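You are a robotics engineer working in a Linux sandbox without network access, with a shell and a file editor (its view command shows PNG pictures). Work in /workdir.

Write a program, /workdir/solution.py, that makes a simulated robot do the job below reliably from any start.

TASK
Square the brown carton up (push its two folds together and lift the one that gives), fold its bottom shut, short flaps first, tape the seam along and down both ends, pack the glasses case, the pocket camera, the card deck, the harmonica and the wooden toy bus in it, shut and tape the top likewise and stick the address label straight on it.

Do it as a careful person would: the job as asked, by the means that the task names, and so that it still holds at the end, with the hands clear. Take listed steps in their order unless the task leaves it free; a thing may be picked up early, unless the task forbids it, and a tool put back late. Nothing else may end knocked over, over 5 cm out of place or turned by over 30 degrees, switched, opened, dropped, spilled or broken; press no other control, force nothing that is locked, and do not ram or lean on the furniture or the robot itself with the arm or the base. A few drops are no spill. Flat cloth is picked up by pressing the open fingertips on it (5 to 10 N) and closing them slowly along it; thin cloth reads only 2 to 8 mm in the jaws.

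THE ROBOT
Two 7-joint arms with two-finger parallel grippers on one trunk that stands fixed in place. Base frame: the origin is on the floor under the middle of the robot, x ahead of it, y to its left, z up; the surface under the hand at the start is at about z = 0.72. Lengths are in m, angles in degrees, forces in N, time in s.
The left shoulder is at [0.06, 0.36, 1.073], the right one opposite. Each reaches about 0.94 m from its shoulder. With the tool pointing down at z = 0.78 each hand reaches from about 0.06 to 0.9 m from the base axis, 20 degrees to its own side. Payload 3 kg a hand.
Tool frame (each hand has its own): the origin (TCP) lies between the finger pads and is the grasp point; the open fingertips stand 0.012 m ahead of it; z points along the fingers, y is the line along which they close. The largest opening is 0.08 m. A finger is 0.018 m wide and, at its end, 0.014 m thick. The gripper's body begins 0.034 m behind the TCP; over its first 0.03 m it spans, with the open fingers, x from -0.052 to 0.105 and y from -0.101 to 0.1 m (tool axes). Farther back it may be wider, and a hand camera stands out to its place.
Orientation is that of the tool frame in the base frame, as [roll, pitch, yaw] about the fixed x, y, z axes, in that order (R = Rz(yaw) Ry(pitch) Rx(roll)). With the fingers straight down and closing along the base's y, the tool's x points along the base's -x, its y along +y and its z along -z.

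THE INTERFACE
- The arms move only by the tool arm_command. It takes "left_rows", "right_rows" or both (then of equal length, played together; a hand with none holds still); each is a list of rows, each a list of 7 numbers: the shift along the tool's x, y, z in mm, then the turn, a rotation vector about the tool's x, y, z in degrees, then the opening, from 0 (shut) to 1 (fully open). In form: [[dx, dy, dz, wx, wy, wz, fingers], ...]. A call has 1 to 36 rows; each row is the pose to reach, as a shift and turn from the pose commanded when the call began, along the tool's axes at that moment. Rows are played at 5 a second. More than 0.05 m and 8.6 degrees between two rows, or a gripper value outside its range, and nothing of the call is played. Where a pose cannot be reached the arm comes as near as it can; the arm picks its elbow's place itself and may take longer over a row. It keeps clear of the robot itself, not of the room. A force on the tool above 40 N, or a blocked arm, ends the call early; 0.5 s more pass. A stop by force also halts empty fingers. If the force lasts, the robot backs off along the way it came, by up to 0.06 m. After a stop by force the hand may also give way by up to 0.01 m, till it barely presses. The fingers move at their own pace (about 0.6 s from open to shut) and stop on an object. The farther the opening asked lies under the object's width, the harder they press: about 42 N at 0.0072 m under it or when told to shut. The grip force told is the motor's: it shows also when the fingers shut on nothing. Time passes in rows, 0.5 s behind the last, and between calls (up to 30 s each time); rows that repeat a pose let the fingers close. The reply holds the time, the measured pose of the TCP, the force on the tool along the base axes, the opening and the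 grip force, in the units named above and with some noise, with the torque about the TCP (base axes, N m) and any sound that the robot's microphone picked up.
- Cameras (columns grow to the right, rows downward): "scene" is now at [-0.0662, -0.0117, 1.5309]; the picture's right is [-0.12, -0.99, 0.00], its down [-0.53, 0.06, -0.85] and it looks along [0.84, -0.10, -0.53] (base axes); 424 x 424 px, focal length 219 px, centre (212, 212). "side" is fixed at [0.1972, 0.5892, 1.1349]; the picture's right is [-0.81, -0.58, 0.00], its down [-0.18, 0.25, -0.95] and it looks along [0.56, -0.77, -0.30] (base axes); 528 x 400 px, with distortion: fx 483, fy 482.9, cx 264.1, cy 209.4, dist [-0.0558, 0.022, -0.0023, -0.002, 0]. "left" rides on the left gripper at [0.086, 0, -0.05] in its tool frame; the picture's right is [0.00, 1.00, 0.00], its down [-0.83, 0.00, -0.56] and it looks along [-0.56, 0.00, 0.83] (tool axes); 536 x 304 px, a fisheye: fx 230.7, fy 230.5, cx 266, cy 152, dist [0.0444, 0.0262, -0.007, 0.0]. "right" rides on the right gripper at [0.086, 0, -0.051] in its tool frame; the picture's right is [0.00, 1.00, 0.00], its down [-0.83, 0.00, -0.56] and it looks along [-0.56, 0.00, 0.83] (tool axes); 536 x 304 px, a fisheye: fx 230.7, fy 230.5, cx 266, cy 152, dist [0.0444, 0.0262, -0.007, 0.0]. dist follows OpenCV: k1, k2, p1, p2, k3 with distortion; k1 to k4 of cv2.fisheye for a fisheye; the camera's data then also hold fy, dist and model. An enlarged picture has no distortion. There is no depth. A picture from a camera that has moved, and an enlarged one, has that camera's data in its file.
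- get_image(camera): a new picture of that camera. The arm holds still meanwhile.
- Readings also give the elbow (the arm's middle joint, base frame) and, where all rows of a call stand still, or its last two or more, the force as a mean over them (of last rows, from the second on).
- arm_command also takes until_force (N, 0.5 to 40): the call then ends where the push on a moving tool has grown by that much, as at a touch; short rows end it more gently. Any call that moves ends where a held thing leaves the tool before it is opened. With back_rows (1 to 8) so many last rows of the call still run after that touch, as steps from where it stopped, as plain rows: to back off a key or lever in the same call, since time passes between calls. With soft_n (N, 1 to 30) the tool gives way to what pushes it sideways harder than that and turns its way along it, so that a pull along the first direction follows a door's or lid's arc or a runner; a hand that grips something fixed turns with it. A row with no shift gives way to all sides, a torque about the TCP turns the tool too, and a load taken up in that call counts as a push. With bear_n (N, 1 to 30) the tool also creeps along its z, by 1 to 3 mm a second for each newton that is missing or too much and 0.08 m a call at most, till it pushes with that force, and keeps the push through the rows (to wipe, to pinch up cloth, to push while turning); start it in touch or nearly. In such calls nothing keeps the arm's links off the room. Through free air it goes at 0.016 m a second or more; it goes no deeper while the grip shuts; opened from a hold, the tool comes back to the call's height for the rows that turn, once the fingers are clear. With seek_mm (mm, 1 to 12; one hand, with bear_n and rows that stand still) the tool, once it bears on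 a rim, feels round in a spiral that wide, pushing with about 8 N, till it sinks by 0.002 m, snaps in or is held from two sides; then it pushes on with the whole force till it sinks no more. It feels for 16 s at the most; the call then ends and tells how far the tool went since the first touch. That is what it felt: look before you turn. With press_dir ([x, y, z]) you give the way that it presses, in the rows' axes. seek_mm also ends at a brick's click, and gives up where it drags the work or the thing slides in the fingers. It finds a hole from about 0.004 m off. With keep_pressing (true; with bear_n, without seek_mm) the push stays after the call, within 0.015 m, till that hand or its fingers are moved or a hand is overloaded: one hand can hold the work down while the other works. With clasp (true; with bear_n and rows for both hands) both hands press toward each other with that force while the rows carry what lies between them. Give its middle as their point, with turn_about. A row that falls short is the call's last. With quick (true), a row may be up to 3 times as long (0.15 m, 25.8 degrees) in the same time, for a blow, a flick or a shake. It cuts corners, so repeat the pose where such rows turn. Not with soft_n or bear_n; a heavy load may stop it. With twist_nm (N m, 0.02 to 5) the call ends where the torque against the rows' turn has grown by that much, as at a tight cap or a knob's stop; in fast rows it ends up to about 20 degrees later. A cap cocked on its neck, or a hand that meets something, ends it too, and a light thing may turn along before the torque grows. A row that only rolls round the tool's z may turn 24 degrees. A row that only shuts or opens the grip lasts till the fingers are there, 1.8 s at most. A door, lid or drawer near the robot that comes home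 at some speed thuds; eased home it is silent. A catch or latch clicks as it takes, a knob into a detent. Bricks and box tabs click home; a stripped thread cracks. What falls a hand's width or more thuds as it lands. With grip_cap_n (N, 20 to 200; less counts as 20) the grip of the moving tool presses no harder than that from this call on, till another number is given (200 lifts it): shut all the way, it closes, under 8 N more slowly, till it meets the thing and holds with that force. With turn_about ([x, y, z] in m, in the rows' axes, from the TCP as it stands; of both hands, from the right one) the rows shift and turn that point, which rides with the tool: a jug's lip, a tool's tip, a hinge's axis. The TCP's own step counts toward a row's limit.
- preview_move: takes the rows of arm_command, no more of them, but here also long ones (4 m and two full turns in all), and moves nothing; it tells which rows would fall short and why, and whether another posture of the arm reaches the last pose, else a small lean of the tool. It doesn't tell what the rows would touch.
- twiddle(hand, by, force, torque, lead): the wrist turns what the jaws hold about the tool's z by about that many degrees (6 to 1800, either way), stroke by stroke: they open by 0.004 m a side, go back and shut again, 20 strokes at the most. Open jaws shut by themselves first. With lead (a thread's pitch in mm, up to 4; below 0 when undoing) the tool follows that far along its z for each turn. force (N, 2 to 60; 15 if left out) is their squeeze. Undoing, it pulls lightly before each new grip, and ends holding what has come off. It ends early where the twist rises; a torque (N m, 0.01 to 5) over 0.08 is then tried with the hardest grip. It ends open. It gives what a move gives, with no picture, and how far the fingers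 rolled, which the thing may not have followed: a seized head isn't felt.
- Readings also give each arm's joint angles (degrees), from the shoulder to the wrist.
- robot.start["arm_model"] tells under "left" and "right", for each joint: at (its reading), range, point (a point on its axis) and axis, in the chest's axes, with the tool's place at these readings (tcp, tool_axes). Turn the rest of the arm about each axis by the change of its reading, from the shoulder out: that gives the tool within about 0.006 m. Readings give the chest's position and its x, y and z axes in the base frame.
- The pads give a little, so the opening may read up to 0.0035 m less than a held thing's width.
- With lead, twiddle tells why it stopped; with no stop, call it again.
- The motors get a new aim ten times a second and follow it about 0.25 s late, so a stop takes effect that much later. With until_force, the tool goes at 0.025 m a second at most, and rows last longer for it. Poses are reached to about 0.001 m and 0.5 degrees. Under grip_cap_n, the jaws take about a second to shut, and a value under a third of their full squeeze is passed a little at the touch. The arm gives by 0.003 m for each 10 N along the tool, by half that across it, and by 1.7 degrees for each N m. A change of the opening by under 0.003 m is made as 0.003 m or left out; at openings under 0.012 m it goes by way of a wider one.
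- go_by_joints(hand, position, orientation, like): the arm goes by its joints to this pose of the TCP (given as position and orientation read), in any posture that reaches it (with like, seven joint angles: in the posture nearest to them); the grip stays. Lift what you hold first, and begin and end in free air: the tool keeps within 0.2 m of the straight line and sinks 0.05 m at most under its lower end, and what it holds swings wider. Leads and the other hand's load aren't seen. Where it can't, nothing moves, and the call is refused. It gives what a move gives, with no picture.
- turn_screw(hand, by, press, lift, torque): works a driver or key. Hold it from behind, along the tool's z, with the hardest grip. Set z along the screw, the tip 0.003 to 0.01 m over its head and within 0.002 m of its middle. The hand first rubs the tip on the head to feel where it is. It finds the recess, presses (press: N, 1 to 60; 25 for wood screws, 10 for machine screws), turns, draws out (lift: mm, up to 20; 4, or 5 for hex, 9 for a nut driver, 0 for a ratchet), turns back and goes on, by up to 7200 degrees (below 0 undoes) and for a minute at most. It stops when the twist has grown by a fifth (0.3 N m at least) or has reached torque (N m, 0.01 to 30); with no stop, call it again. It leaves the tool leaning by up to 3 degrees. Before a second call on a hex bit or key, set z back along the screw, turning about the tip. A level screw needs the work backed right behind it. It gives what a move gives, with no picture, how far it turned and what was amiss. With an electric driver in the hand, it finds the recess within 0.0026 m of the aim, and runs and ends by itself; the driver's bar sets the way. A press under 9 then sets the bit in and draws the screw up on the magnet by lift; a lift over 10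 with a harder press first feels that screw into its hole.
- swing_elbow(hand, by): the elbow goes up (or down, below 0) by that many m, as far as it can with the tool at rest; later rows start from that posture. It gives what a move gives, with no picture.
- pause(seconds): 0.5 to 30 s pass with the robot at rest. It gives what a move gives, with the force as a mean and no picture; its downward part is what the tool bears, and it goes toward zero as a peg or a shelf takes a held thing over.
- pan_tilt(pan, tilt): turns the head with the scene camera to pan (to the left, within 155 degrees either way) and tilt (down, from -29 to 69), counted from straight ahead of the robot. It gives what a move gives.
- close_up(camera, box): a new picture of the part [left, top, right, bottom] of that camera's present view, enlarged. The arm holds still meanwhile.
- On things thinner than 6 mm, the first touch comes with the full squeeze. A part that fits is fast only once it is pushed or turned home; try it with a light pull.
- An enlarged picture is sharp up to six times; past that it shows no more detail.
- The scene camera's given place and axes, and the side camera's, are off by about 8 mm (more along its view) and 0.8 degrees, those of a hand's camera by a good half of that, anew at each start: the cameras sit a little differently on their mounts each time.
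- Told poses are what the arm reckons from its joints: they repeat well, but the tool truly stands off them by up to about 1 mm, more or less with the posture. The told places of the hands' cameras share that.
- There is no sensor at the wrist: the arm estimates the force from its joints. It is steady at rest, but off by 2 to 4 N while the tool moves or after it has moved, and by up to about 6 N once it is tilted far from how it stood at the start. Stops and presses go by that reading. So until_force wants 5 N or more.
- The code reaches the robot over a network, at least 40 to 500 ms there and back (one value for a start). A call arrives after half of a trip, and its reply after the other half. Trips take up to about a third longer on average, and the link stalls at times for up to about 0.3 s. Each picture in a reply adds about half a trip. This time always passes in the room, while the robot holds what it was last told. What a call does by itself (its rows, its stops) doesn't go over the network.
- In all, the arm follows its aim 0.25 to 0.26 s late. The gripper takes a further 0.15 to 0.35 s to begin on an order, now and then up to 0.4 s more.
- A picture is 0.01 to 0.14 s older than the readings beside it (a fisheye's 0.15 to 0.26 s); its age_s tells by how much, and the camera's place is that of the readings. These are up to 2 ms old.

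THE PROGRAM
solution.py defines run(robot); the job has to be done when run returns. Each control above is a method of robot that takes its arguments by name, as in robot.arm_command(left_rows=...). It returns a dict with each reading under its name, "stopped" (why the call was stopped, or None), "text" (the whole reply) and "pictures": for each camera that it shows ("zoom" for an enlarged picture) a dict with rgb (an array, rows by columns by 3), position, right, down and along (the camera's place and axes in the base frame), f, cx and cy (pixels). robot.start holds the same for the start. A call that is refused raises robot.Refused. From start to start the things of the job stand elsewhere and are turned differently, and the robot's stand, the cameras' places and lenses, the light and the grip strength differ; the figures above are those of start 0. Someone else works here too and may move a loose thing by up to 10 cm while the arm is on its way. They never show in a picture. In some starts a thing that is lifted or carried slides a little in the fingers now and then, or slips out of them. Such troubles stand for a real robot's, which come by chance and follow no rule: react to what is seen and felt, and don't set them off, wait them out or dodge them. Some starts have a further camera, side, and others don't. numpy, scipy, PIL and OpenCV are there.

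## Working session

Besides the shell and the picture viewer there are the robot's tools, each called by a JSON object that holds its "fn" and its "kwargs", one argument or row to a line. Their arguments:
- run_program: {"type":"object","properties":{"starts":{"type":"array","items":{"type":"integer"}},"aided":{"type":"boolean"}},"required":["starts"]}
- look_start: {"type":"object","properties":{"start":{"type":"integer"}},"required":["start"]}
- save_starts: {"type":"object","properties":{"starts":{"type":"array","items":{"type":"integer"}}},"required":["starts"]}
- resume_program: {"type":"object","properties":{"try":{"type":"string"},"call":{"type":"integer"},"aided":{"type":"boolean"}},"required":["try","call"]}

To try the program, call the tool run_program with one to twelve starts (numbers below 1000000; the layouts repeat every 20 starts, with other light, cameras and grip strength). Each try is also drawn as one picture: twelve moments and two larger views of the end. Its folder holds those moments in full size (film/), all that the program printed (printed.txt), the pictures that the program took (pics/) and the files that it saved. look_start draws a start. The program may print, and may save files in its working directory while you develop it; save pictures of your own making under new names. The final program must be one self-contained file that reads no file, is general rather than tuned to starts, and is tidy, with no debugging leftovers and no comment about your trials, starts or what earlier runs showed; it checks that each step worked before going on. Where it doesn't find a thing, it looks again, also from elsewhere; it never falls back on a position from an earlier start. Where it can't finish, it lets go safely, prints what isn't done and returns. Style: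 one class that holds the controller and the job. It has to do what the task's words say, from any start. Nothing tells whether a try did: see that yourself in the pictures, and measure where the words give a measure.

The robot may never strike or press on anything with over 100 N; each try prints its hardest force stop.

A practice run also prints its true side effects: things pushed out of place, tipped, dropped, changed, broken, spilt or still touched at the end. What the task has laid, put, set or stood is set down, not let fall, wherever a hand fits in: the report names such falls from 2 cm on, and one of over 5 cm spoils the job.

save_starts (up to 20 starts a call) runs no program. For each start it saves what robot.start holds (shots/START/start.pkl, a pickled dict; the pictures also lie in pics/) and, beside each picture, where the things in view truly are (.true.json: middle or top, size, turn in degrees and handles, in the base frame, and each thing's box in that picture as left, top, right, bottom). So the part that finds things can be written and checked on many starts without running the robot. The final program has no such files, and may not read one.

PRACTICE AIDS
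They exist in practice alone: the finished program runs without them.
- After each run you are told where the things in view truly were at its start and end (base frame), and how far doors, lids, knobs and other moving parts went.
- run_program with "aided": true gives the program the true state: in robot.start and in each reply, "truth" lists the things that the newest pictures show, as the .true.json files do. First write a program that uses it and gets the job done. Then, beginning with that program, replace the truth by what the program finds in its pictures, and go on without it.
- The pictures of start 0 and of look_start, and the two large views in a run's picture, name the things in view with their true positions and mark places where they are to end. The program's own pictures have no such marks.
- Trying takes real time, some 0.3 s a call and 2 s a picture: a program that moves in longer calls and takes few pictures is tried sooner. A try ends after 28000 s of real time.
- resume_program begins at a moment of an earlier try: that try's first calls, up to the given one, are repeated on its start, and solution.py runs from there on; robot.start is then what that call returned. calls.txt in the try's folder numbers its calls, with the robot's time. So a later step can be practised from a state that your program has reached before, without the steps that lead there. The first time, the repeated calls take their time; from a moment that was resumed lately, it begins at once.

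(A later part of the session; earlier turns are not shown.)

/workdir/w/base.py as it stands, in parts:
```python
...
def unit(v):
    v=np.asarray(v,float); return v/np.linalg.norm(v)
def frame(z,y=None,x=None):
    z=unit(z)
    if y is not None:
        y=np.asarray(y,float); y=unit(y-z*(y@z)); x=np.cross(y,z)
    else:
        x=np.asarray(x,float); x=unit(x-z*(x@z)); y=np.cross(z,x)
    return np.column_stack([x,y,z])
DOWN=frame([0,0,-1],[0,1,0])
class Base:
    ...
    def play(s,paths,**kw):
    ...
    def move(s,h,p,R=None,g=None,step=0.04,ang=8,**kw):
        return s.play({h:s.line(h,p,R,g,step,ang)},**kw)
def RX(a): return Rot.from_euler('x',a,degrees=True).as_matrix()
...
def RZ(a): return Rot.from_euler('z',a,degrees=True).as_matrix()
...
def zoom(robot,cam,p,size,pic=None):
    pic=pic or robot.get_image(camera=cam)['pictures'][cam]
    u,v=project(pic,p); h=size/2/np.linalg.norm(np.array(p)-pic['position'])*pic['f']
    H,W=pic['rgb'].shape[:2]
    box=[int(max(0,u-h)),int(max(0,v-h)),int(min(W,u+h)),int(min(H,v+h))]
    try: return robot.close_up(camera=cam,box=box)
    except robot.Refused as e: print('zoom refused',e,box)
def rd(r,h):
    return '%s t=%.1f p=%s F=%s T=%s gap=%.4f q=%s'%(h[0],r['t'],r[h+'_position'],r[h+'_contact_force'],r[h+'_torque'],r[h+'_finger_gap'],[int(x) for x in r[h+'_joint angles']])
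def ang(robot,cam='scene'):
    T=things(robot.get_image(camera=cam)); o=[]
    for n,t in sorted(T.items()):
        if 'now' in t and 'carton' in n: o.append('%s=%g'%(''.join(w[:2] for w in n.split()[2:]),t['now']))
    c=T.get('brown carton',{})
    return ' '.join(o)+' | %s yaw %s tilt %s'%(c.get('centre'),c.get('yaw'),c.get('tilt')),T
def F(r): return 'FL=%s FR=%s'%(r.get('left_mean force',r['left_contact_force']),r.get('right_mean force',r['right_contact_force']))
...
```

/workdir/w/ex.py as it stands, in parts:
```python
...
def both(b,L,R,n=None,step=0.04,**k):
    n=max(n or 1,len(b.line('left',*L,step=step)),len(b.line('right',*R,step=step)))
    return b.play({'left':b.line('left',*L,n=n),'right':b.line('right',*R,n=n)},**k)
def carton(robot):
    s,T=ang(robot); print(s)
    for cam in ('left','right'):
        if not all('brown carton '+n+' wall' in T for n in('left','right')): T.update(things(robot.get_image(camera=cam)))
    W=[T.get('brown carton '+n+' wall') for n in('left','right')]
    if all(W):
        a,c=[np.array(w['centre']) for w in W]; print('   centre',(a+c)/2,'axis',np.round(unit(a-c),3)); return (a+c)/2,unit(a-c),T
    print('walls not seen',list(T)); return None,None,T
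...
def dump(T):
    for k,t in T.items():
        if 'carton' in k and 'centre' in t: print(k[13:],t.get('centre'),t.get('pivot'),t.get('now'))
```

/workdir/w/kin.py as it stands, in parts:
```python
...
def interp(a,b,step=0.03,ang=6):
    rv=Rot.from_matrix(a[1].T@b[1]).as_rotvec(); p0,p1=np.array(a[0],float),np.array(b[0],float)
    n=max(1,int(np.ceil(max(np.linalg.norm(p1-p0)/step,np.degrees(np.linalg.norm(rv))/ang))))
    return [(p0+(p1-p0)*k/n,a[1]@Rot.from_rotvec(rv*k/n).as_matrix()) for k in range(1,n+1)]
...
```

```bash
cd /workdir; tail -5 runs/026_start1/calls.txt
cat w/base.py w/ex.py > solution.py; cat >> solution.py <<'EOF'
def run(robot):
    b=Base(robot)
    H=np.array([0.573+0.002,-0.123,0.907]); a=unit([0.997,-0.083,0]); lat=np.cross([0,0,1.],a); up=np.array([0,0,1.])
    R=RZ(-4.8)@RX(-15)@RZ(90)@DOWN
    def tip(p): return p-lat*0.012-R[:,2]*0.012+up*0.002
    def at(th,r,press,back=0):
        t=np.radians(th); return tip(H+a*(r*np.sin(t)-back)+up*(r*np.cos(t)+0.003*np.sin(t)-press))
    b.move('right',at(0,0.10,0),R,0.0); print(F(robot.pause(seconds=0.6)))
    for z in(0.084,0.082,0.080,0.078): b.move('right',at(0,z,0),step=0.005); print(z,F(robot.pause(seconds=0.6)))
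    for th in(5,10,15,20,30,40,50,60,70,80,90):
        b.move('right',at(th,0.08,0.002*(th<35),np.interp(th,[30,90],[0,0.012])),step=0.005); r=robot.pause(seconds=0.6); print(th,r['right_mean force'],ang(robot)[0])
    zoom(robot,'scene',[0.66,-0.13,0.92],0.4)
    b.move('right',b.P['right']+[0,0,0.09],step=0.02); print(ang(robot)[0])
EOF
```

```text
48 112.4 s arm_command
49 113.8 s arm_command
50 113.9 s get_image
51 114.0 s get_image
52 114.2 s close_up
```

{"fn": "resume_program", "kwargs": {
  "try": "026_start1",
  "call": 52,
  "aided": true
}}

```text
start 1: the program ran to its end; ended at 156 s after 47 calls; force stops 0; side effects: none; picture: runs/027_start1/film.png
truly, at the start (base frame, m): brown carton middle [0.705, -0.11, 0.731], turned -90.0 degrees; glasses case middle [0.87, 0.12, 0.746], turned -90.0 degrees; brown carton inside top [0.66, -0.11, 0.812], turned -90.0 degrees; pocket camera middle [0.77, 0.195, 0.743], turned -90.0 degrees; card deck middle [0.77, 0.074, 0.738], turned -90.0 degrees; harmonica middle [0.66, 0.12, 0.739], turned -90.0 degrees; wooden toy bus middle [0.695, -0.465, 0.746], turned -90.0 degrees; address label middle [0.825, -0.475, 0.804], turned -90.0 degrees; brown carton back bottom flap middle [0.614, -0.27, 0.74], turned to 0.0 degrees (shut 90.0, open 0.0); brown carton front bottom flap middle [0.614, -0.11, 0.731], turned to 0.0 degrees (shut 90.0, open 0.0); brown carton left bottom flap middle [0.618, -0.08, 0.737], turned to 0.0 degrees (shut 90.0, open 0.0); brown carton back wall middle [0.705, -0.27, 0.74], turned to 178.0 degrees (shut 90.0, open 0.0); brown carton left wall middle [0.705, -0.08, 0.737], turned to 2.0 degrees (shut 90.0, open 0.0); green work board middle [0.735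, -0.21, 0.724], turned -90.0 degrees; brown carton back top flap middle [0.796, -0.27, 0.74], turned to 0.0 degrees (shut 90.0, open 0.0); brown carton left top flap middle [0.792, -0.08, 0.737], turned to 0.0 degrees (shut 90.0, open 0.0)
truly, at the end (base frame, m): brown carton middle [0.678, -0.208, 0.86], turned -2.0 degrees; glasses case middle [0.87, 0.12, 0.746], turned -90.0 degrees; brown carton inside top [0.681, -0.127, 0.905], turned -2.0 degrees; pocket camera middle [0.77, 0.195, 0.743], turned -90.0 degrees; card deck middle [0.77, 0.074, 0.738], turned -90.0 degrees; harmonica middle [0.66, 0.12, 0.739], turned -90.0 degrees; wooden toy bus middle [0.695, -0.465, 0.746], turned -90.0 degrees; address label middle [0.825, -0.475, 0.804], turned -90.0 degrees; brown carton left bottom flap middle [0.604, -0.125, 0.933], turned to 50.5 degrees (shut 90.0, open 0.0); brown carton front bottom flap middle [0.678, -0.209, 0.952], turned to -1.5 degrees (shut 90.0, open 0.0); brown carton back bottom flap middle [0.69, -0.045, 0.952], turned to 0.4 degrees (shut 90.0, open 0.0); brown carton left wall middle [0.572, -0.122, 0.86], turned to 87.6 degrees (shut 90.0, open 0.0); brown carton right bottom flap middle [0.796, -0.131, 0.948], turned to 0.0 degrees (shut 90.0, open 0.0); brown carton back wall middle [0.69, -0.045, 0.86], turned to 92.4 degrees (shut 90.0, open 0.0); brown carton right wall middle [0.796, -0.131, 0.86], turned to 87.6 degrees (shut 90.0, open 0.0); brown carton left top flap middle [0.572, -0.122, 0.773], turned to -0.2 degrees (shut 90.0, open 0.0)
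truly, parts that move: brown carton back bottom flap turns from 90 (shut) to 0 (open) degrees: 0 at the start, 0 to 0.4 on the way, 0.4 at the end; brown carton front bottom flap turns from 90 (shut) to 0 (open) degrees: 0 at the start, -2.5 to 0 on the way, -1.5 at the end; brown carton left bottom flap turns from 90 (shut) to 0 (open) degrees: 0 at the start, 0 to 93.1 on the way, 50.5 at the end; brown carton back wall turns from 90 (shut) to 0 (open) degrees: 178 at the start, 90 to 178 on the way, 92.4 at the end; brown carton left wall turns from 90 (shut) to 0 (open) degrees: 2 at the start, 2 to 90 on the way, 87.6 at the end; brown carton back top flap turns from 90 (shut) to 0 (open) degrees: 0 at the start, 0 to 0 on the way, 0 at the end; brown carton left top flap turns from 90 (shut) to 0 (open) degrees: 0 at the start, -0.2 to 0 on the way, -0.2 at the end; brown carton right bottom flap turns from 90 (shut) to 0 (open) degrees: 0 at the start, 0 to 0 on the way, 0 at the end
FL=[0.25, -0.37, -0.11] FR=[-0.27, -1.55, 0.23]
0.084 FL=[0.23, -0.35, -0.1] FR=[0.28, -0.36, 1.52]
0.082 FL=[0.22, -0.36, -0.14] FR=[0.23, 0.55, 3.01]
0.08 FL=[0.2, -0.42, -0.14] FR=[-0.21, -0.16, 6.42]
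0.078 FL=[0.18, -0.4, -0.12] FR=[-0.27, -0.66, 10.36]
5 [-1.92, 0.27, 7.8] babofl=0.4 bawa=94.8 frbofl=-0.1 lebofl=5.2 letofl=-0.2 lewa=85.2 ribofl=0 riwa=85.2 | [0.679, -0.204, 0.86] yaw 0.0 tilt 90
10 [-2.46, -0.4, 7.94] babofl=0.4 bawa=94.8 frbofl=-0.1 lebofl=9.8 letofl=-0.2 lewa=85.2 ribofl=0 riwa=85.2 | [0.679, -0.204, 0.86] yaw 0.0 tilt 90
15 [-3.34, -0.98, 7.59] babofl=0.4 bawa=94.8 frbofl=-0.1 lebofl=14.9 letofl=-0.2 lewa=85.2 ribofl=0 riwa=85.2 | [0.679, -0.204, 0.86] yaw 0.0 tilt 90
20 [-2.46, -1.39, 6.54] babofl=0.4 bawa=94.8 frbofl=-0.1 lebofl=19.6 letofl=-0.2 lewa=85.2 ribofl=0 riwa=85.2 | [0.679, -0.204, 0.86] yaw 0.0 tilt 90
30 [-1.54, -0.09, 7.16] babofl=0.4 bawa=94.8 frbofl=-0.1 lebofl=29.6 letofl=-0.2 lewa=85.2 ribofl=0 riwa=85.2 | [0.679, -0.204, 0.86] yaw 0.0 tilt 90
40 [-1.58, -0.39, 6.21] babofl=0.4 bawa=94.8 frbofl=-0.7 lebofl=37.5 letofl=-0.2 lewa=85.2 ribofl=0 riwa=85.2 | [0.679, -0.204, 0.86] yaw 0.0 tilt 90
50 [0.89, -0.01, 7.68] babofl=0.4 bawa=94.5 frbofl=-1.5 lebofl=46.9 letofl=-0.2 lewa=85.5 ribofl=0 riwa=85.5 | [0.678, -0.204, 0.861] yaw 0.0 tilt 90
60 [0.72, -0.37, 6.52] babofl=0.4 bawa=93.7 frbofl=-1.6 lebofl=58.5 letofl=-0.2 lewa=86.3 ribofl=0 riwa=86.3 | [0.676, -0.206, 0.863] yaw -1.0 tilt 90
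70 [0.95, -0.89, 5.21] babofl=0.4 bawa=93 frbofl=-1.5 lebofl=70.2 letofl=-0.2 lewa=87 ribofl=0 riwa=87 | [0.672, -0.207, 0.865] yaw -1.0 tilt 90
80 [1.54, -1.47, 4.72] babofl=0.4 bawa=92.5 frbofl=-1.5 frtofl=0.2 lebofl=81.9 lewa=87.4 ribofl=0 riwa=87.5 | [0.67, -0.207, 0.867] yaw -2.0 tilt 90
90 [1.96, 0.19, 3.83] babofl=0.4 bawa=92.4 frbofl=-1.5 frtofl=0.2 lebofl=93.1 lewa=87.6 ribofl=0 riwa=87.6 | [0.668, -0.208, 0.868] yaw -2.0 tilt 90
babofl=0.4 bawa=92.4 frbofl=-1.5 lebofl=50.5 letofl=-0.2 lewa=87.6 ribofl=0 riwa=87.6 | [0.678, -0.208, 0.86] yaw -2.0 tilt 90
```

```bash
cd /workdir; tail -2 runs/027_start1/calls.txt
cat w/base.py w/ex.py > solution.py; cat >> solution.py <<'EOF'
def run(robot):
    b=Base(robot); up=np.array([0,0,1.])
    H=np.array([0.796-0.002,-0.131,0.907]); a=unit([-0.997,0.075,0]); lat=np.cross(a,up)
    R=RZ(-4.3)@RX(-15)@RZ(90)@DOWN
    def tip(p): return p-lat*0.012-R[:,2]*0.012+up*0.002
    def at(th,press,r=0.08):
        t=np.radians(min(th,90)); p=H+a*(r*np.sin(t)-0.0035*np.cos(t)-0.003)+up*(r*np.cos(t)+0.0035*np.sin(t)-press)
        if th>90: t=np.radians(th-90); p=p+0.063*(a*(np.cos(t)-1)-up*np.sin(t))+a*0.0035*np.sin(t)
        return tip(p)
    b.move('right',at(0,0,0.12),R,0.0); b.move('right',at(0,0.001),step=0.01)
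    for ths in(range(4,61,4),range(64,91,4),(95,100),(105,110)):
        b.play({'right':[(at(th,0.001),R,0.0) for th in ths]}); r=robot.pause(seconds=0.6); print(ths,r['right_mean force'],ang(robot)[0])
    b.move('right',b.P['right']+[0,0,0.12],step=0.02); s,T=ang(robot); print(s)
    c=np.array([0.684,-0.127,0.911])
    def lf(h,th,r=0.06,lam=35):
        n=RZ(-2)@np.array([0,1. if h=='left' else -1,0]); t=np.radians(th); l=np.radians(lam)
        R=frame(-n*np.sin(l)-up*np.cos(l),x=n)
        p=c+n*(0.080-r*np.sin(t)+0.0035*np.cos(t))+up*(r*np.cos(t)+0.0035*np.sin(t))
        return p-R@np.array([np.interp(th,[40,70],[-0.009,0.009]),0,0.012]),R,0.0
    L,Rr=lf('left',-15),lf('right',-15)
    both(b,(L[0]+[0,0.03,0.08],L[1],0.0),(Rr[0]+[0,-0.03,0.08],Rr[1],0.0)); both(b,L,Rr)
    for th in(0,5,10,15,20,30,40,50,60,70,80,90):
        r=both(b,lf('left',th),lf('right',th),step=0.005)
        if r['stopped']: break
        r=robot.pause(seconds=0.6); print(th,F(r),ang(robot)[0])
        if abs(r['left_mean force'][1])>22: break
    zoom(robot,'scene',[0.66,-0.13,0.92],0.4)
EOF
```

```text
98 156.2 s arm_command
99 156.3 s get_image
```

{"fn": "resume_program", "kwargs": {
  "try": "027_start1",
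  "call": 99,
  "aided": true
}}

```text
start 1: the program ran to its end; ended at 191 s after 32 calls; force stops 0; side effects: parcel back bottom is still touched; parcel front bottom is still touched; picture: runs/028_start1/film.png
truly, at the start (base frame, m): brown carton middle [0.705, -0.11, 0.731], turned -90.0 degrees; glasses case middle [0.87, 0.12, 0.746], turned -90.0 degrees; brown carton inside top [0.66, -0.11, 0.812], turned -90.0 degrees; pocket camera middle [0.77, 0.195, 0.743], turned -90.0 degrees; card deck middle [0.77, 0.074, 0.738], turned -90.0 degrees; harmonica middle [0.66, 0.12, 0.739], turned -90.0 degrees; wooden toy bus middle [0.695, -0.465, 0.746], turned -90.0 degrees; address label middle [0.825, -0.475, 0.804], turned -90.0 degrees; brown carton back bottom flap middle [0.614, -0.27, 0.74], turned to 0.0 degrees (shut 90.0, open 0.0); brown carton front bottom flap middle [0.614, -0.11, 0.731], turned to 0.0 degrees (shut 90.0, open 0.0); brown carton left bottom flap middle [0.618, -0.08, 0.737], turned to 0.0 degrees (shut 90.0, open 0.0); brown carton back wall middle [0.705, -0.27, 0.74], turned to 178.0 degrees (shut 90.0, open 0.0); brown carton left wall middle [0.705, -0.08, 0.737], turned to 2.0 degrees (shut 90.0, open 0.0); green work board middle [0.735, -0.21, 0.724], turned -90.0 degrees; brown carton back top flap middle [0.796, -0.27, 0.74], turned to 0.0 degrees (shut 90.0, open 0.0); brown carton left top flap middle [0.792, -0.08, 0.737], turned to 0.0 degrees (shut 90.0, open 0.0)
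truly, at the end (base frame, m): brown carton middle [0.682, -0.209, 0.86], turned -2.0 degrees; glasses case middle [0.87, 0.12, 0.746], turned -90.0 degrees; pocket camera middle [0.77, 0.195, 0.743], turned -90.0 degrees; card deck middle [0.77, 0.074, 0.738], turned -90.0 degrees; harmonica middle [0.66, 0.12, 0.739], turned -90.0 degrees; wooden toy bus middle [0.695, -0.465, 0.746], turned -90.0 degrees; address label middle [0.825, -0.475, 0.804], turned -90.0 degrees; brown carton front bottom flap middle [0.682, -0.207, 0.952], turned to 3.8 degrees (shut 90.0, open 0.0); brown carton back bottom flap middle [0.689, -0.049, 0.952], turned to 4.1 degrees (shut 90.0, open 0.0); brown carton back wall middle [0.689, -0.046, 0.86], turned to 90.2 degrees (shut 90.0, open 0.0); brown carton right bottom flap middle [0.764, -0.131, 0.93], turned to 55.3 degrees (shut 90.0, open 0.0); brown carton left bottom flap middle [0.605, -0.124, 0.933], turned to 50.6 degrees (shut 90.0, open 0.0); brown carton right wall middle [0.797, -0.132, 0.86], turned to 89.8 degrees (shut 90.0, open 0.0); brown carton left wall middle [0.574, -0.123, 0.86], turned to 89.8 degrees (shut 90.0, open 0.0); brown carton front top flap middle [0.682, -0.208, 0.769], turned to 1.4 degrees (shut 90.0, open 0.0); brown carton back top flap middle [0.689, -0.046, 0.769], turned to 0.8 degrees (shut 90.0, open 0.0)
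truly, parts that move: brown carton back bottom flap turns from 90 (shut) to 0 (open) degrees: 0 at the start, 0 to 4.1 on the way, 4.1 at the end; brown carton front bottom flap turns from 90 (shut) to 0 (open) degrees: 0 at the start, -1.6 to 3.8 on the way, 3.8 at the end; brown carton left bottom flap turns from 90 (shut) to 0 (open) degrees: 0 at the start, 0 to 93.1 on the way, 50.6 at the end; brown carton back wall turns from 90 (shut) to 0 (open) degrees: 178 at the start, 90.2 to 178 on the way, 90.2 at the end; brown carton left wall turns from 90 (shut) to 0 (open) degrees: 2 at the start, 2 to 89.8 on the way, 89.8 at the end; brown carton back top flap turns from 90 (shut) to 0 (open) degrees: 0 at the start, 0 to 0.8 on the way, 0.8 at the end; brown carton left top flap turns from 90 (shut) to 0 (open) degrees: 0 at the start, -0.2 to 0 on the way, -0.2 at the end; brown carton right bottom flap turns from 90 (shut) to 0 (open) degrees: 0 at the start, -0.4 to 97.6 on the way, 55.3 at the end
NOTE right hand out of reach, approached as far as the arm can: row 5 (row 5: the arm is stretched; short by 0.008 m and 0.0 degrees)
range(4, 61, 4) [-0.16, -1.1, 4.15] babofl=0.4 bawa=92.4 frbofl=-1.5 lebofl=50.4 lewa=87.6 ribofl=60.2 ritofl=0 riwa=87.6 | [0.678, -0.208, 0.86] yaw -2.0 tilt 90
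range(64, 91, 4) [1.85, 0.36, 5.26] babofl=0.3 bawa=92.4 frbofl=-1.5 lebofl=54.2 lewa=87.6 ribofl=87.7 ritofl=0 riwa=87.6 | [0.678, -0.209, 0.86] yaw -2.0 tilt 90
(95, 100) [-0.75, -0.06, 12.03] babofl=0.3 bawa=92.4 frbofl=-0.3 lebofl=62.5 lewa=87.6 ribofl=95 ritofl=0 riwa=87.6 | [0.678, -0.209, 0.86] yaw -2.0 tilt 90
(105, 110) [-6.77, 0.08, 25.64] babofl=0.3 bawa=92.1 frbofl=1.2 lebofl=66 lewa=87.9 ribofl=97.6 ritofl=0 riwa=87.9 | [0.678, -0.208, 0.86] yaw -2.0 tilt 90
babofl=0.3 bawa=92.1 frbofl=0.5 lebofl=50.5 lewa=87.9 ribofl=55.3 ritofl=0 riwa=87.9 | [0.678, -0.209, 0.86] yaw -2.0 tilt 90
0 FL=[-0.34, 0.27, 0.09] FR=[1.27, -1.19, 0.19] babofl=0.3 bawa=92.1 frbofl=0.5 frtofl=0.9 lebofl=50.5 lewa=87.9 ribofl=55.3 riwa=87.9 | [0.678, -0.209, 0.86] yaw -2.0 tilt 90
5 FL=[-0.17, 2.51, 0.26] FR=[1.46, -4.62, -0.96] babofl=4 bawa=90.3 frbofl=3.6 frtofl=0.9 lebofl=50.5 lewa=89.7 ribofl=55.3 riwa=89.7 | [0.682, -0.209, 0.861] yaw -2.0 tilt 90
10 FL=[0.12, 11.76, 1.02] FR=[0.56, -12.42, 1.34] babofl=4 bawa=90.2 frbofl=3.7 frtofl=1.1 lebofl=50.5 lewa=89.8 ribofl=55.3 riwa=89.8 | [0.682, -0.209, 0.86] yaw -2.0 tilt 90
15 FL=[-0.2, 22.46, 1.79] FR=[0.02, -20.63, 1.25] babofl=4.1 bawa=90.2 frbofl=3.8 frtofl=1.4 lebofl=50.6 lewa=89.8 ribofl=55.3 riwa=89.8 | [0.682, -0.209, 0.86] yaw -2.0 tilt 90
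```

```bash
cd /workdir
cat >> w/ex.py <<'EOF'
UP=np.array([0,0,1.])
def sfpose(h,c,ax,x,hh,lam=15,gam=15):
    o=ax*(1 if h=='left' else -1); far=np.cross(ax,UP); l=np.radians(lam); g=np.radians(gam)
    z=-o*np.sin(l)-UP*np.cos(l); ot=o*np.cos(l)-UP*np.sin(l)
    R=frame(z,x=-far*np.cos(g)+ot*np.sin(g))
    sy=-np.sign(R[:,1]@o)
    tip=c+o*(0.110-x)+UP*hh+far*0.005
    return tip-R@np.array([0,sy*0.047,0.012]),R,1.0
def shorts(b,robot,c,ax,deep=(-0.015,-0.02,-0.025,-0.03)):
    P=lambda x,hh:(sfpose('left',c,ax,x,hh),sfpose('right',c,ax,x,hh))
    both(b,*P(-0.04,0.12)); both(b,*P(-0.025,0.058))
    K=[(-0.012,0.056),(0.002,0.055),(0.017,0.05),(0.028,0.04),(0.034,0.028),(0.038,0.014),(0.038,0.002),(0.038,-0.008)]
    K=[P(*[np.interp(t,range(8),[k[j] for k in K]) for j in(0,1)]) for t in np.arange(0,7.1,0.5)]
    b.play({'left':[k[0] for k in K],'right':[k[1] for k in K]}); print(F(robot.pause(seconds=0.6)),ang(robot)[0])
    for d in deep:
        r=both(b,*P(0.038,d),step=0.004); print(d,F(robot.pause(seconds=0.6)),ang(robot)[0])
        if r['stopped']: break
    zoom(robot,'scene',c,0.45)
    both(b,*P(0.03,0.11),step=0.03); print(ang(robot)[0])
EOF
cat w/base.py w/ex.py > solution.py; cat >> solution.py <<'EOF'
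def run(robot):
    b=Base(robot)
    c=np.array([0.6805,-0.129,0.907]); ax=np.array([0,1.,0])
    shorts(b,robot,c,ax,deep=(-0.015,-0.02,-0.025,-0.03,-0.034))
    print(rd(b.last,'left'));print(rd(b.last,'right'))
EOF
```

```text
(no output)
```

{"fn": "resume_program", "kwargs": {
  "try": "025_start1",
  "call": 31,
  "aided": true
}}

```text
start 1: the program ran to its end; ended at 111 s after 24 calls; force stops 0; side effects: none; picture: runs/029_start1/film.png
truly, at the start (base frame, m): brown carton middle [0.705, -0.11, 0.731], turned -90.0 degrees; glasses case middle [0.87, 0.12, 0.746], turned -90.0 degrees; brown carton inside top [0.66, -0.11, 0.812], turned -90.0 degrees; pocket camera middle [0.77, 0.195, 0.743], turned -90.0 degrees; card deck middle [0.77, 0.074, 0.738], turned -90.0 degrees; harmonica middle [0.66, 0.12, 0.739], turned -90.0 degrees; wooden toy bus middle [0.695, -0.465, 0.746], turned -90.0 degrees; address label middle [0.825, -0.475, 0.804], turned -90.0 degrees; brown carton back bottom flap middle [0.614, -0.27, 0.74], turned to 0.0 degrees (shut 90.0, open 0.0); brown carton front bottom flap middle [0.614, -0.11, 0.731], turned to 0.0 degrees (shut 90.0, open 0.0); brown carton left bottom flap middle [0.618, -0.08, 0.737], turned to 0.0 degrees (shut 90.0, open 0.0); brown carton back wall middle [0.705, -0.27, 0.74], turned to 178.0 degrees (shut 90.0, open 0.0); brown carton left wall middle [0.705, -0.08, 0.737], turned to 2.0 degrees (shut 90.0, open 0.0); green work board middle [0.735, -0.21, 0.724], turned -90.0 degrees; brown carton back top flap middle [0.796, -0.27, 0.74], turned to 0.0 degrees (shut 90.0, open 0.0); brown carton left top flap middle [0.792, -0.08, 0.737], turned to 0.0 degrees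 (shut 90.0, open 0.0)
truly, at the end (base frame, m): brown carton middle [0.599, -0.127, 0.86], turned -91.0 degrees; glasses case middle [0.87, 0.12, 0.746], turned -90.0 degrees; brown carton inside top [0.681, -0.128, 0.905], turned -91.0 degrees; pocket camera middle [0.77, 0.195, 0.743], turned -90.0 degrees; card deck middle [0.77, 0.074, 0.738], turned -90.0 degrees; harmonica middle [0.66, 0.12, 0.739], turned -90.0 degrees; wooden toy bus middle [0.695, -0.465, 0.746], turned -90.0 degrees; address label middle [0.825, -0.475, 0.804], turned -90.0 degrees; brown carton left bottom flap middle [0.681, -0.057, 0.913], turned to 81.9 degrees (shut 90.0, open 0.0); brown carton right bottom flap middle [0.68, -0.2, 0.913], turned to 81.7 degrees (shut 90.0, open 0.0); brown carton back bottom flap middle [0.762, -0.131, 0.952], turned to 0.4 degrees (shut 90.0, open 0.0); brown carton left wall middle [0.682, -0.017, 0.86], turned to 89.4 degrees (shut 90.0, open 0.0); brown carton right wall middle [0.679, -0.241, 0.86], turned to 89.4 degrees (shut 90.0, open 0.0); brown carton front bottom flap middle [0.599, -0.127, 0.952], turned to 0.0 degrees (shut 90.0, open 0.0); brown carton back wall middle [0.762, -0.131, 0.86], turned to 90.6 degrees (shut 90.0, open 0.0); brown carton left top flap middle [0.682, -0.017, 0.773], turned to -0.2 degrees (shut 90.0, open 0.0)
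truly, parts that move: brown carton back bottom flap turns from 90 (shut) to 0 (open) degrees: 0 at the start, 0 to 0.4 on the way, 0.4 at the end; brown carton front bottom flap turns from 90 (shut) to 0 (open) degrees: 0 at the start, 0 to 0 on the way, 0 at the end; brown carton left bottom flap turns from 90 (shut) to 0 (open) degrees: 0 at the start, 0 to 138.6 on the way, 81.9 at the end; brown carton back wall turns from 90 (shut) to 0 (open) degrees: 178 at the start, 90 to 178 on the way, 90.6 at the end; brown carton left wall turns from 90 (shut) to 0 (open) degrees: 2 at the start, 2 to 90 on the way, 89.4 at the end; brown carton back top flap turns from 90 (shut) to 0 (open) degrees: 0 at the start, 0 to 0 on the way, 0 at the end; brown carton left top flap turns from 90 (shut) to 0 (open) degrees: 0 at the start, -0.2 to 0 on the way, -0.2 at the end; brown carton right bottom flap turns from 90 (shut) to 0 (open) degrees: 0 at the start, 0 to 138 on the way, 81.7 at the end
FL=[-0.17, -1.29, 6.4] FR=[1.67, 2.22, 6.86] babofl=0.4 bawa=90.3 lebofl=103.4 letofl=-0.2 lewa=89.7 ribofl=103.7 ritofl=0 riwa=89.7 | [0.599, -0.128, 0.86] yaw -91.0 tilt 90
-0.015 FL=[1.34, -0.38, 6.02] FR=[0.93, -0.63, 6.92] babofl=0.4 bawa=90.3 lebofl=115.8 letofl=-0.2 lewa=89.7 ribofl=116.6 ritofl=0 riwa=89.7 | [0.599, -0.128, 0.86] yaw -91.0 tilt 90
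-0.02 FL=[1.23, -1.56, 4.81] FR=[0.75, 0.6, 6.27] babofl=0.4 bawa=90.4 lebofl=123.8 letofl=-0.2 lewa=89.6 ribofl=123.5 ritofl=0 riwa=89.6 | [0.599, -0.128, 0.86] yaw -91.0 tilt 90
-0.025 FL=[0.49, -2.03, 5.31] FR=[1.5, 0.36, 6.15] babofl=0.4 bawa=90.4 lebofl=130.3 letofl=-0.2 lewa=89.6 ribofl=129 ritofl=0 riwa=89.6 | [0.599, -0.128, 0.86] yaw -91.0 tilt 90
-0.03 FL=[0.25, -1.27, 3.89] FR=[1.56, 0.59, 5.8] babofl=0.4 bawa=90.4 lebofl=134.8 letofl=-0.2 lewa=89.6 ribofl=135.2 ritofl=0 riwa=89.6 | [0.599, -0.128, 0.86] yaw -91.0 tilt 90
-0.034 FL=[0.22, -2.55, 4.58] FR=[0.66, 1.26, 6.05] babofl=0.4 bawa=90.4 lebofl=138.6 letofl=-0.2 lewa=89.6 ribofl=138 ritofl=0 riwa=89.6 | [0.599, -0.128, 0.86] yaw -91.0 tilt 90
babofl=0.4 bawa=90.6 frbofl=0 lebofl=81.9 letofl=-0.2 lewa=89.4 ribofl=81.7 riwa=89.4 | [0.599, -0.127, 0.86] yaw -91.0 tilt 90
l t=110.5 p=[0.6973, -0.0024, 1.0173] F=[0.1, -0.1, -1.0] T=[-0.06, -0.06, -0.07] gap=0.0796 q=[-4, 39, 41, 83, -13, 58, 20]
r t=110.5 p=[0.6967, -0.256, 1.0175] F=[0.7, -0.8, 0.1] T=[0.0, 0.19, 0.1] gap=0.0800 q=[13, 18, -8, 102, 20, 59, -20]
```

```bash
cd /workdir
cat >> w/ex.py <<'EOF'
def yaw(b,robot,c,psi0,c2,psi1,z=0.975,lift=0.06):
    def pin(psi,z,g,cc): return np.array([cc[0],cc[1],z])+RZ(psi)@[-0.0817,0,0],RZ(psi-90)@DOWN,g
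    b.move('right',*pin(psi0,z+0.06,0.4,c)); b.move('right',*pin(psi0,z,0.4,c),step=0.02); r=b.play({'right':[pin(psi0,z,0.0,c)]*5},grip_cap_n=20)
    b.move('right',*pin(psi0,z+lift,0.0,c),step=0.015)
    b.play({'right':[pin(psi0+(psi1-psi0)*k/18,z+lift,0.0,c+(c2-c)*k/18) for k in range(1,19)]})
    b.move('right',*pin(psi1,z,0.0,c2),step=0.007); b.play({'right':[pin(psi1,z,0.3,c2)]*4}); b.move('right',*pin(psi1,z+0.05,0.3,c2))
def edge(h,c,ax,s,R,th,press,over=0.0):
    o=np.cross(UP,ax)*(1 if h=='left' else -1); t=np.radians(th)
    p=c+ax*s+o*(0.0817-0.081*np.sin(t)-over)+UP*(0.081*np.cos(t)+0.00175*np.sin(t)-press)
    return p-R[:,2]*0.012,R,0.0
def longs(b,robot,c,ax):
    M=RZ(np.degrees(np.arctan2(ax[1],ax[0])))
    RR=M@RX(12)@RZ(180)@DOWN; RL=M@DOWN
    E=lambda th,p:edge('right',c,ax,0.055,RR,th,p,np.interp(th,[40,90],[-0.002,-0.006]))
    b.move('right',*E(0,-0.03)); b.move('right',*E(0,0.002),step=0.008); print(F(robot.pause(seconds=0.6)))
    b.play({'right':[E(th,np.interp(th,[30,60,90],[0.002,0.0,0.0])) for th in range(4,91,4)]+[E(90,0.001)]}); print(F(robot.pause(seconds=0.6)),ang(robot)[0])
    E=lambda th,p:edge('left',c,ax,-0.08,RL,th,p)
    b.move('left',*E(0,-0.03)); b.move('left',*E(0,0.002),step=0.008); print(F(robot.pause(seconds=0.6)))
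    b.play({'left':[E(th,np.interp(th,[30,60,90],[0.002,0.001,0.001])) for th in range(4,91,4)]+[E(90,0.003)]}); print(F(robot.pause(seconds=0.6)),ang(robot)[0])
    b.play({'left':[(b.P['left'],RL,0.3)]*4}); b.move('right',b.P['right']+[0,-0.03,0.05]); b.move('left',b.P['left']-UP*0.002); print(F(robot.pause(seconds=0.6)),ang(robot)[0])
EOF
sed -i 's/def shorts(b,robot,c,ax,deep=(-0.015,-0.02,-0.025,-0.03)):/def shorts(b,robot,c,ax,hold=10):/' w/ex.py
python - <<'EOF'
s=open('/workdir/w/ex.py').read()
a=s.index("    for d in deep:"); e=s.index("    both(b,*P(0.03,0.11),step=0.03)")
s=s[:a]+"    both(b,*P(0.037,-0.025),step=0.004); both(b,*P(0.031,-0.035),step=0.003); print(F(robot.pause(seconds=hold)),ang(robot)[0])\n"+s[e:]
open('/workdir/w/ex.py','w').write(s)
EOF
cat w/base.py w/ex.py > solution.py; cat >> solution.py <<'EOF'
def run(robot):
    b=Base(robot)
    c=np.array([0.6805,-0.129,0.907]); ax=np.array([0,1.,0])
    shorts(b,robot,c,ax)
    both(b,([0.55,0.15,1.1],DOWN,0.0),([0.64,-0.26,1.06],RZ(-45)@DOWN,0.4))
    c,n,T=carton(robot)
    yaw(b,robot,c*[1,1,0],np.degrees(np.arctan2(n[1],n[0]))-90,np.array([0.68,-0.12,0]),90)
    b.move('right',[0.72,-0.26,1.05],RZ(90)@DOWN,0.0)
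    c,n,T=carton(robot); dump(T); c[2]=0.911; n=unit([-n[0],-n[1],0])
    longs(b,robot,c,n)
    print(rd(b.last,'left'));print(rd(b.last,'right'))
    zoom(robot,'scene',c,0.45)
EOF
```

```text
(no output)
```

{"fn": "resume_program", "kwargs": {
  "try": "025_start1",
  "call": 31,
  "aided": true
}}

```text
start 1: the program crashed; ended at 151 s after 33 calls; force stops 0; side effects: parcel front bottom is still touched; parcel back bottom is still touched; picture: runs/030_start1/film.png
truly, at the start (base frame, m): brown carton middle [0.705, -0.11, 0.731], turned -90.0 degrees; glasses case middle [0.87, 0.12, 0.746], turned -90.0 degrees; brown carton inside top [0.66, -0.11, 0.812], turned -90.0 degrees; pocket camera middle [0.77, 0.195, 0.743], turned -90.0 degrees; card deck middle [0.77, 0.074, 0.738], turned -90.0 degrees; harmonica middle [0.66, 0.12, 0.739], turned -90.0 degrees; wooden toy bus middle [0.695, -0.465, 0.746], turned -90.0 degrees; address label middle [0.825, -0.475, 0.804], turned -90.0 degrees; brown carton back bottom flap middle [0.614, -0.27, 0.74], turned to 0.0 degrees (shut 90.0, open 0.0); brown carton front bottom flap middle [0.614, -0.11, 0.731], turned to 0.0 degrees (shut 90.0, open 0.0); brown carton left bottom flap middle [0.618, -0.08, 0.737], turned to 0.0 degrees (shut 90.0, open 0.0); brown carton back wall middle [0.705, -0.27, 0.74], turned to 178.0 degrees (shut 90.0, open 0.0); brown carton left wall middle [0.705, -0.08, 0.737], turned to 2.0 degrees (shut 90.0, open 0.0); green work board middle [0.735, -0.21, 0.724], turned -90.0 degrees; brown carton back top flap middle [0.796, -0.27, 0.74], turned to 0.0 degrees (shut 90.0, open 0.0); brown carton left top flap middle [0.792, -0.08, 0.737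], turned to 0.0 degrees (shut 90.0, open 0.0)
truly, at the end (base frame, m): brown carton middle [0.678, -0.202, 0.86], turned -1.0 degrees; glasses case middle [0.87, 0.12, 0.746], turned -90.0 degrees; brown carton inside top [0.68, -0.12, 0.905], turned -1.0 degrees; pocket camera middle [0.77, 0.195, 0.743], turned -90.0 degrees; card deck middle [0.77, 0.074, 0.738], turned -90.0 degrees; harmonica middle [0.66, 0.12, 0.739], turned -90.0 degrees; wooden toy bus middle [0.695, -0.465, 0.746], turned -90.0 degrees; address label middle [0.825, -0.475, 0.804], turned -90.0 degrees; brown carton right bottom flap middle [0.752, -0.122, 0.907], turned to 90.0 degrees (shut 90.0, open 0.0); brown carton front bottom flap middle [0.679, -0.161, 0.911], turned to 90.3 degrees (shut 90.0, open 0.0); brown carton right wall middle [0.793, -0.123, 0.86], turned to 89.2 degrees (shut 90.0, open 0.0); brown carton back bottom flap middle [0.684, -0.037, 0.952], turned to -1.9 degrees (shut 90.0, open 0.0); brown carton back wall middle [0.684, -0.038, 0.86], turned to 90.8 degrees (shut 90.0, open 0.0); brown carton left bottom flap middle [0.61, -0.119, 0.907], turned to 90.0 degrees (shut 90.0, open 0.0); brown carton right top flap middle [0.793, -0.123, 0.773], turned to 0.0 degrees (shut 90.0, open 0.0); brown carton left wall middle [0.569, -0.118, 0.86], turned to 89.2 degrees (shut 90.0, open 0.0)
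truly, parts that move: brown carton back bottom flap turns from 90 (shut) to 0 (open) degrees: 0 at the start, -1.9 to 0.4 on the way, -1.9 at the end; brown carton front bottom flap turns from 90 (shut) to 0 (open) degrees: 0 at the start, -2.9 to 90.3 on the way, 90.3 at the end; brown carton left bottom flap turns from 90 (shut) to 0 (open) degrees: 0 at the start, 0 to 146.2 on the way, 90 at the end; brown carton back wall turns from 90 (shut) to 0 (open) degrees: 178 at the start, 90 to 178 on the way, 90.8 at the end; brown carton left wall turns from 90 (shut) to 0 (open) degrees: 2 at the start, 2 to 90 on the way, 89.2 at the end; brown carton back top flap turns from 90 (shut) to 0 (open) degrees: 0 at the start, 0 to 0 on the way, 0 at the end; brown carton left top flap turns from 90 (shut) to 0 (open) degrees: 0 at the start, -0.2 to 0 on the way, -0.2 at the end; brown carton right bottom flap turns from 90 (shut) to 0 (open) degrees: 0 at the start, 0 to 146.6 on the way, 90 at the end
92.1 frbofl=0.1 frtofl=0.8 lebofl=88.4 lewa=87.9 ribofl=88.7 riwa=87.9 | [0.678, -0.202, 0.86] yaw 0.0 tilt 90
   centre [ 0.681 -0.12   0.86 ] axis [-1.  0.  0.]
 [0.678, -0.202, 0.86] None None
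front bottom flap [0.678, -0.202, 0.952] [0.678, -0.202, 0.911] 0.1
right bottom flap [0.752, -0.119, 0.908] [0.793, -0.121, 0.907] 88.7
left bottom flap [0.61, -0.122, 0.908] [0.569, -0.12, 0.907] 88.4
back bottom flap [0.684, -0.039, 0.952] [0.684, -0.039, 0.911] 0.4
right wall [0.793, -0.12, 0.86] [0.788, -0.201, 0.86] 87.9
left wall [0.569, -0.12, 0.86] [0.574, -0.04, 0.86] 87.9
front top flap [0.678, -0.202, 0.769] [0.678, -0.202, 0.81] 0.8
back wall [0.684, -0.039, 0.86] [0.794, -0.041, 0.86] 92.1
FL=[-0.81, -0.9, -0.2] FR=[-0.26, 0.22, 5.46]
FL=[-0.69, -1.03, -0.1] FR=[0.37, 1.28, 6.74] babofl=-1.8 bawa=90.8 frbofl=90.2 lebofl=89.9 lewa=89.2 ribofl=89.9 ritofl=0 riwa=89.2 | [0.678, -0.202, 0.86] yaw -1.0 tilt 90
NOTE left hand out of reach, approached as far as the arm can: row 5 (row 5: the arm would meet the other arm; short by 0.036 m and 0.0 degrees)
OFF left [ 0.601 -0.038  1.034] [0.5834, 0.0253, 1.0566]
NOTE left hand out of reach, approached as far as the arm can: row 1 (row 1: the arm would meet the other arm; short by 0.008 m and 0.0 degrees)
OFF left [ 0.601 -0.038  1.002] [0.5832, 0.0253, 1.0567]
FL=[1.14, -0.47, 0.17] FR=[0.46, 0.4, 6.99]
Traceback (most recent call last):
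  File "solution.py", line 186, in run
    longs(b,robot,c,n)
    ~~~~~^^^^^^^^^^^^^
  File "solution.py", line 175, in longs
    b.play({'left':[E(th,np.interp(th,[30,60,90],[0.002,0.001,0.001])) for th in range(4,91,4)]+[E(90,0.003)]}); print(F(robot.pause(seconds=0.6)),ang(robot)[0])
    ~~~~~~^^^^^^^^^^^^^^^^^^^^^^^^^^^^^^^^^^^^^^^^^^^^^^^^^^^^^^^^^^^^^^^^^^^^^^^^^^^^^^^^^^^^^^^^^^^^^^^^^^^^^
  File "solution.py", line 32, in play
    s.last=s.r.arm_command(**{h+'_rows':s.rows(h,p[i:i+36]) for h,p in paths.items()},**kw)
           ~~~~~~~~~~~~~~~^^^^^^^^^^^^^^^^^^^^^^^^^^^^^^^^^^^^^^^^^^^^^^^^^^^^^^^^^^^^^^^^^
Refused: row 1 steps farther than a row can; nothing moved
```

```bash
cd /workdir; cat runs/030_start1/calls.txt | tail -22
python - <<'EOF'
s=open('/workdir/w/ex.py').read()
a=s.index("def edge(")
s=s[:a]+'''def lean(az,lam,cam=1):
    o=RZ(az)@np.array([1.,0,0]); l=np.radians(lam)
    return frame(-o*np.sin(l)-UP*np.cos(l),x=-o*cam)
def touch(p,n,R,g=0.0,press=0.0):
    m=R.T@n; d=0.009*abs(m[0])+(0.014+0.04*g)*abs(m[1])
    return p+n*(d-press)-R[:,2]*0.012,R,g
def lfpose(h,c,ax,s,r,th,R,press=0.0,g=0.0):
    o=np.cross(UP,ax)*(1 if h=='left' else -1); t=np.radians(th); n=o*np.cos(t)+UP*np.sin(t)
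    return touch(c+ax*s+o*(0.0817-r*np.sin(t))+UP*r*np.cos(t)+n*0.00175,n,R,g,press)
def longs(b,robot,c,ax):
    a0=np.degrees(np.arctan2(ax[1],ax[0])); RL=lean(a0+135,45); RR=lean(a0-75,48,-1)
    P=lambda th,pr=0.0:(lfpose('left',c,ax,-0.055,0.06,th,RL,pr),lfpose('right',c,ax,0.0,0.045,th,RR,pr))
    L,R=P(0,-0.02); both(b,(L[0]+UP*0.06,RL,0.0),(R[0]+UP*0.06,RR,0.0)); both(b,L,R)
    K=[P(th,np.interp(th,[0,30,80,90],[0,0.002,0.002,0.004])) for th in range(0,91,5)]
    b.play({'left':[k[0] for k in K],'right':[k[1] for k in K]}); print(F(robot.pause(seconds=0.6)),ang(robot)[0])
    b.play({'left':[lfpose('left',c,ax,-0.055-0.004*k,0.06+0.0043*k,90,RL,0.004,0.125*k) for k in range(1,6)]}); print(F(robot.pause(seconds=0.6)),ang(robot)[0])
    b.move('right',b.P['right']+[0,-0.03,0.05]); b.move('left',b.P['left']-UP*0.003); print(F(robot.pause(seconds=0.6)),ang(robot)[0])
'''
open('/workdir/w/ex.py','w').write(s)
EOF
cat w/base.py w/ex.py > solution.py; cat >> solution.py <<'EOF'
def run(robot):
    b=Base(robot)
    c,n,T=carton(robot); c[2]=0.911; n=unit([-n[0],-n[1],0])
    longs(b,robot,c,n)
    print(rd(b.last,'left'));print(rd(b.last,'right'))
    zoom(robot,'scene',c,0.45)
EOF
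```

```text
42 111.6 s get_image
43 113.9 s arm_command
44 114.0 s get_image
45 115.9 s arm_command
46 117.9 s arm_command
47 120.7 s arm_command
48 122.1 s arm_command
49 126.3 s arm_command
50 128.7 s arm_command
51 130.5 s arm_command
52 131.5 s arm_command
53 134.5 s arm_command
54 134.6 s get_image
55 137.7 s arm_command
56 139.3 s arm_command
57 140.5 s pause
58 145.7 s arm_command
59 146.9 s pause
60 147.0 s get_image
61 148.7 s arm_command
62 149.5 s arm_command
63 150.7 s pause
```

{"fn": "resume_program", "kwargs": {
  "try": "030_start1",
  "call": 53,
  "aided": true
}}

```text
start 1: the program ran to its end; ended at 153 s after 15 calls; force stops 0; side effects: parcel back bottom is still touched; parcel front bottom is still touched; picture: runs/031_start1/film.png
truly, at the start (base frame, m): brown carton middle [0.705, -0.11, 0.731], turned -90.0 degrees; glasses case middle [0.87, 0.12, 0.746], turned -90.0 degrees; brown carton inside top [0.66, -0.11, 0.812], turned -90.0 degrees; pocket camera middle [0.77, 0.195, 0.743], turned -90.0 degrees; card deck middle [0.77, 0.074, 0.738], turned -90.0 degrees; harmonica middle [0.66, 0.12, 0.739], turned -90.0 degrees; wooden toy bus middle [0.695, -0.465, 0.746], turned -90.0 degrees; address label middle [0.825, -0.475, 0.804], turned -90.0 degrees; brown carton back bottom flap middle [0.614, -0.27, 0.74], turned to 0.0 degrees (shut 90.0, open 0.0); brown carton front bottom flap middle [0.614, -0.11, 0.731], turned to 0.0 degrees (shut 90.0, open 0.0); brown carton left bottom flap middle [0.618, -0.08, 0.737], turned to 0.0 degrees (shut 90.0, open 0.0); brown carton back wall middle [0.705, -0.27, 0.74], turned to 178.0 degrees (shut 90.0, open 0.0); brown carton left wall middle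 [0.705, -0.08, 0.737], turned to 2.0 degrees (shut 90.0, open 0.0); green work board middle [0.735, -0.21, 0.724], turned -90.0 degrees; brown carton back top flap middle [0.796, -0.27, 0.74], turned to 0.0 degrees (shut 90.0, open 0.0); brown carton left top flap middle [0.792, -0.08, 0.737], turned to 0.0 degrees (shut 90.0, open 0.0)
truly, at the end (base frame, m): brown carton middle [0.684, -0.207, 0.86], turned 6.0 degrees; glasses case middle [0.87, 0.12, 0.746], turned -90.0 degrees; brown carton inside top [0.676, -0.125, 0.905], turned 6.0 degrees; pocket camera middle [0.77, 0.195, 0.743], turned -90.0 degrees; card deck middle [0.77, 0.074, 0.738], turned -90.0 degrees; harmonica middle [0.66, 0.12, 0.739], turned -90.0 degrees; wooden toy bus middle [0.695, -0.465, 0.746], turned -90.0 degrees; address label middle [0.825, -0.475, 0.804], turned -90.0 degrees; brown carton left bottom flap middle [0.606, -0.132, 0.907], turned to 90.0 degrees (shut 90.0, open 0.0); brown carton front bottom flap middle [0.68, -0.166, 0.911], turned to 90.2 degrees (shut 90.0, open 0.0); brown carton left wall middle [0.565, -0.136, 0.86], turned to 89.7 degrees (shut 90.0, open 0.0); brown carton back bottom flap middle [0.673, -0.084, 0.911], turned to 90.3 degrees (shut 90.0, open 0.0); brown carton back wall middle [0.669, -0.044, 0.86], turned to 90.3 degrees (shut 90.0, open 0.0); brown carton right bottom flap middle [0.747, -0.118, 0.907], turned to 90.0 degrees (shut 90.0, open 0.0); brown carton left top flap middle [0.565, -0.136, 0.773], turned to -0.2 degrees (shut 90.0, open 0.0); brown carton right wall middle [0.788, -0.114, 0.86], turned to 89.7 degrees (shut 90.0, open 0.0)
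truly, parts that move: brown carton back bottom flap turns from 90 (shut) to 0 (open) degrees: 0 at the start, 0 to 90.3 on the way, 90.3 at the end; brown carton front bottom flap turns from 90 (shut) to 0 (open) degrees: 0 at the start, -2.9 to 90.3 on the way, 90.2 at the end; brown carton left bottom flap turns from 90 (shut) to 0 (open) degrees: 0 at the start, 0 to 146.2 on the way, 90 at the end; brown carton back wall turns from 90 (shut) to 0 (open) degrees: 178 at the start, 90 to 178 on the way, 90.3 at the end; brown carton left wall turns from 90 (shut) to 0 (open) degrees: 2 at the start, 2 to 90 on the way, 89.7 at the end; brown carton back top flap turns from 90 (shut) to 0 (open) degrees: 0 at the start, 0 to 0 on the way, 0 at the end; brown carton left top flap turns from 90 (shut) to 0 (open) degrees: 0 at the start, -0.2 to 0 on the way, -0.2 at the end; brown carton right bottom flap turns from 90 (shut) to 0 (open) degrees: 0 at the start, 0 to 146.6 on the way, 90 at the end
babofl=0.4 bawa=92.1 frbofl=0.1 frtofl=0.8 lebofl=88.4 lewa=87.9 ribofl=88.7 riwa=87.9 | [0.678, -0.202, 0.86] yaw 0.0 tilt 90
   centre [ 0.681 -0.12   0.86 ] axis [-1.  0.  0.]
FL=[0.93, 2.59, 8.03] FR=[2.34, -1.25, 8.0] babofl=90.3 bawa=92.4 frbofl=90.3 frtofl=1.8 lebofl=90.1 lewa=87.6 ribofl=90 riwa=87.6 | [0.684, -0.201, 0.86] yaw 6.0 tilt 90
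FL=[3.83, 2.27, 6.2] FR=[1.92, -0.22, 8.26] babofl=90.3 bawa=90.2 frbofl=90.3 lebofl=90 letofl=-0.2 lewa=89.8 ribofl=90 riwa=89.8 | [0.684, -0.206, 0.86] yaw 6.0 tilt 90
FL=[2.11, 3.16, 12.55] FR=[2.03, -1.73, -0.41] babofl=90.3 bawa=90.3 frbofl=90.2 lebofl=90 letofl=-0.2 lewa=89.7 ribofl=90 riwa=89.7 | [0.684, -0.206, 0.86] yaw 6.0 tilt 90
l t=150.9 p=[0.6003, -0.1132, 0.9279] F=[2.1, 3.3, 12.5] T=[0.21, -0.12, -0.26] gap=0.0503 q=[26, 36, 27, 105, 68, -14, 103]
r t=150.9 p=[0.6834, -0.1947, 0.9735] F=[2.0, -1.8, -0.4] T=[0.1, 0.23, 0.22] gap=0.0000 q=[-6, 29, 11, 97, 44, 71, -122]
```

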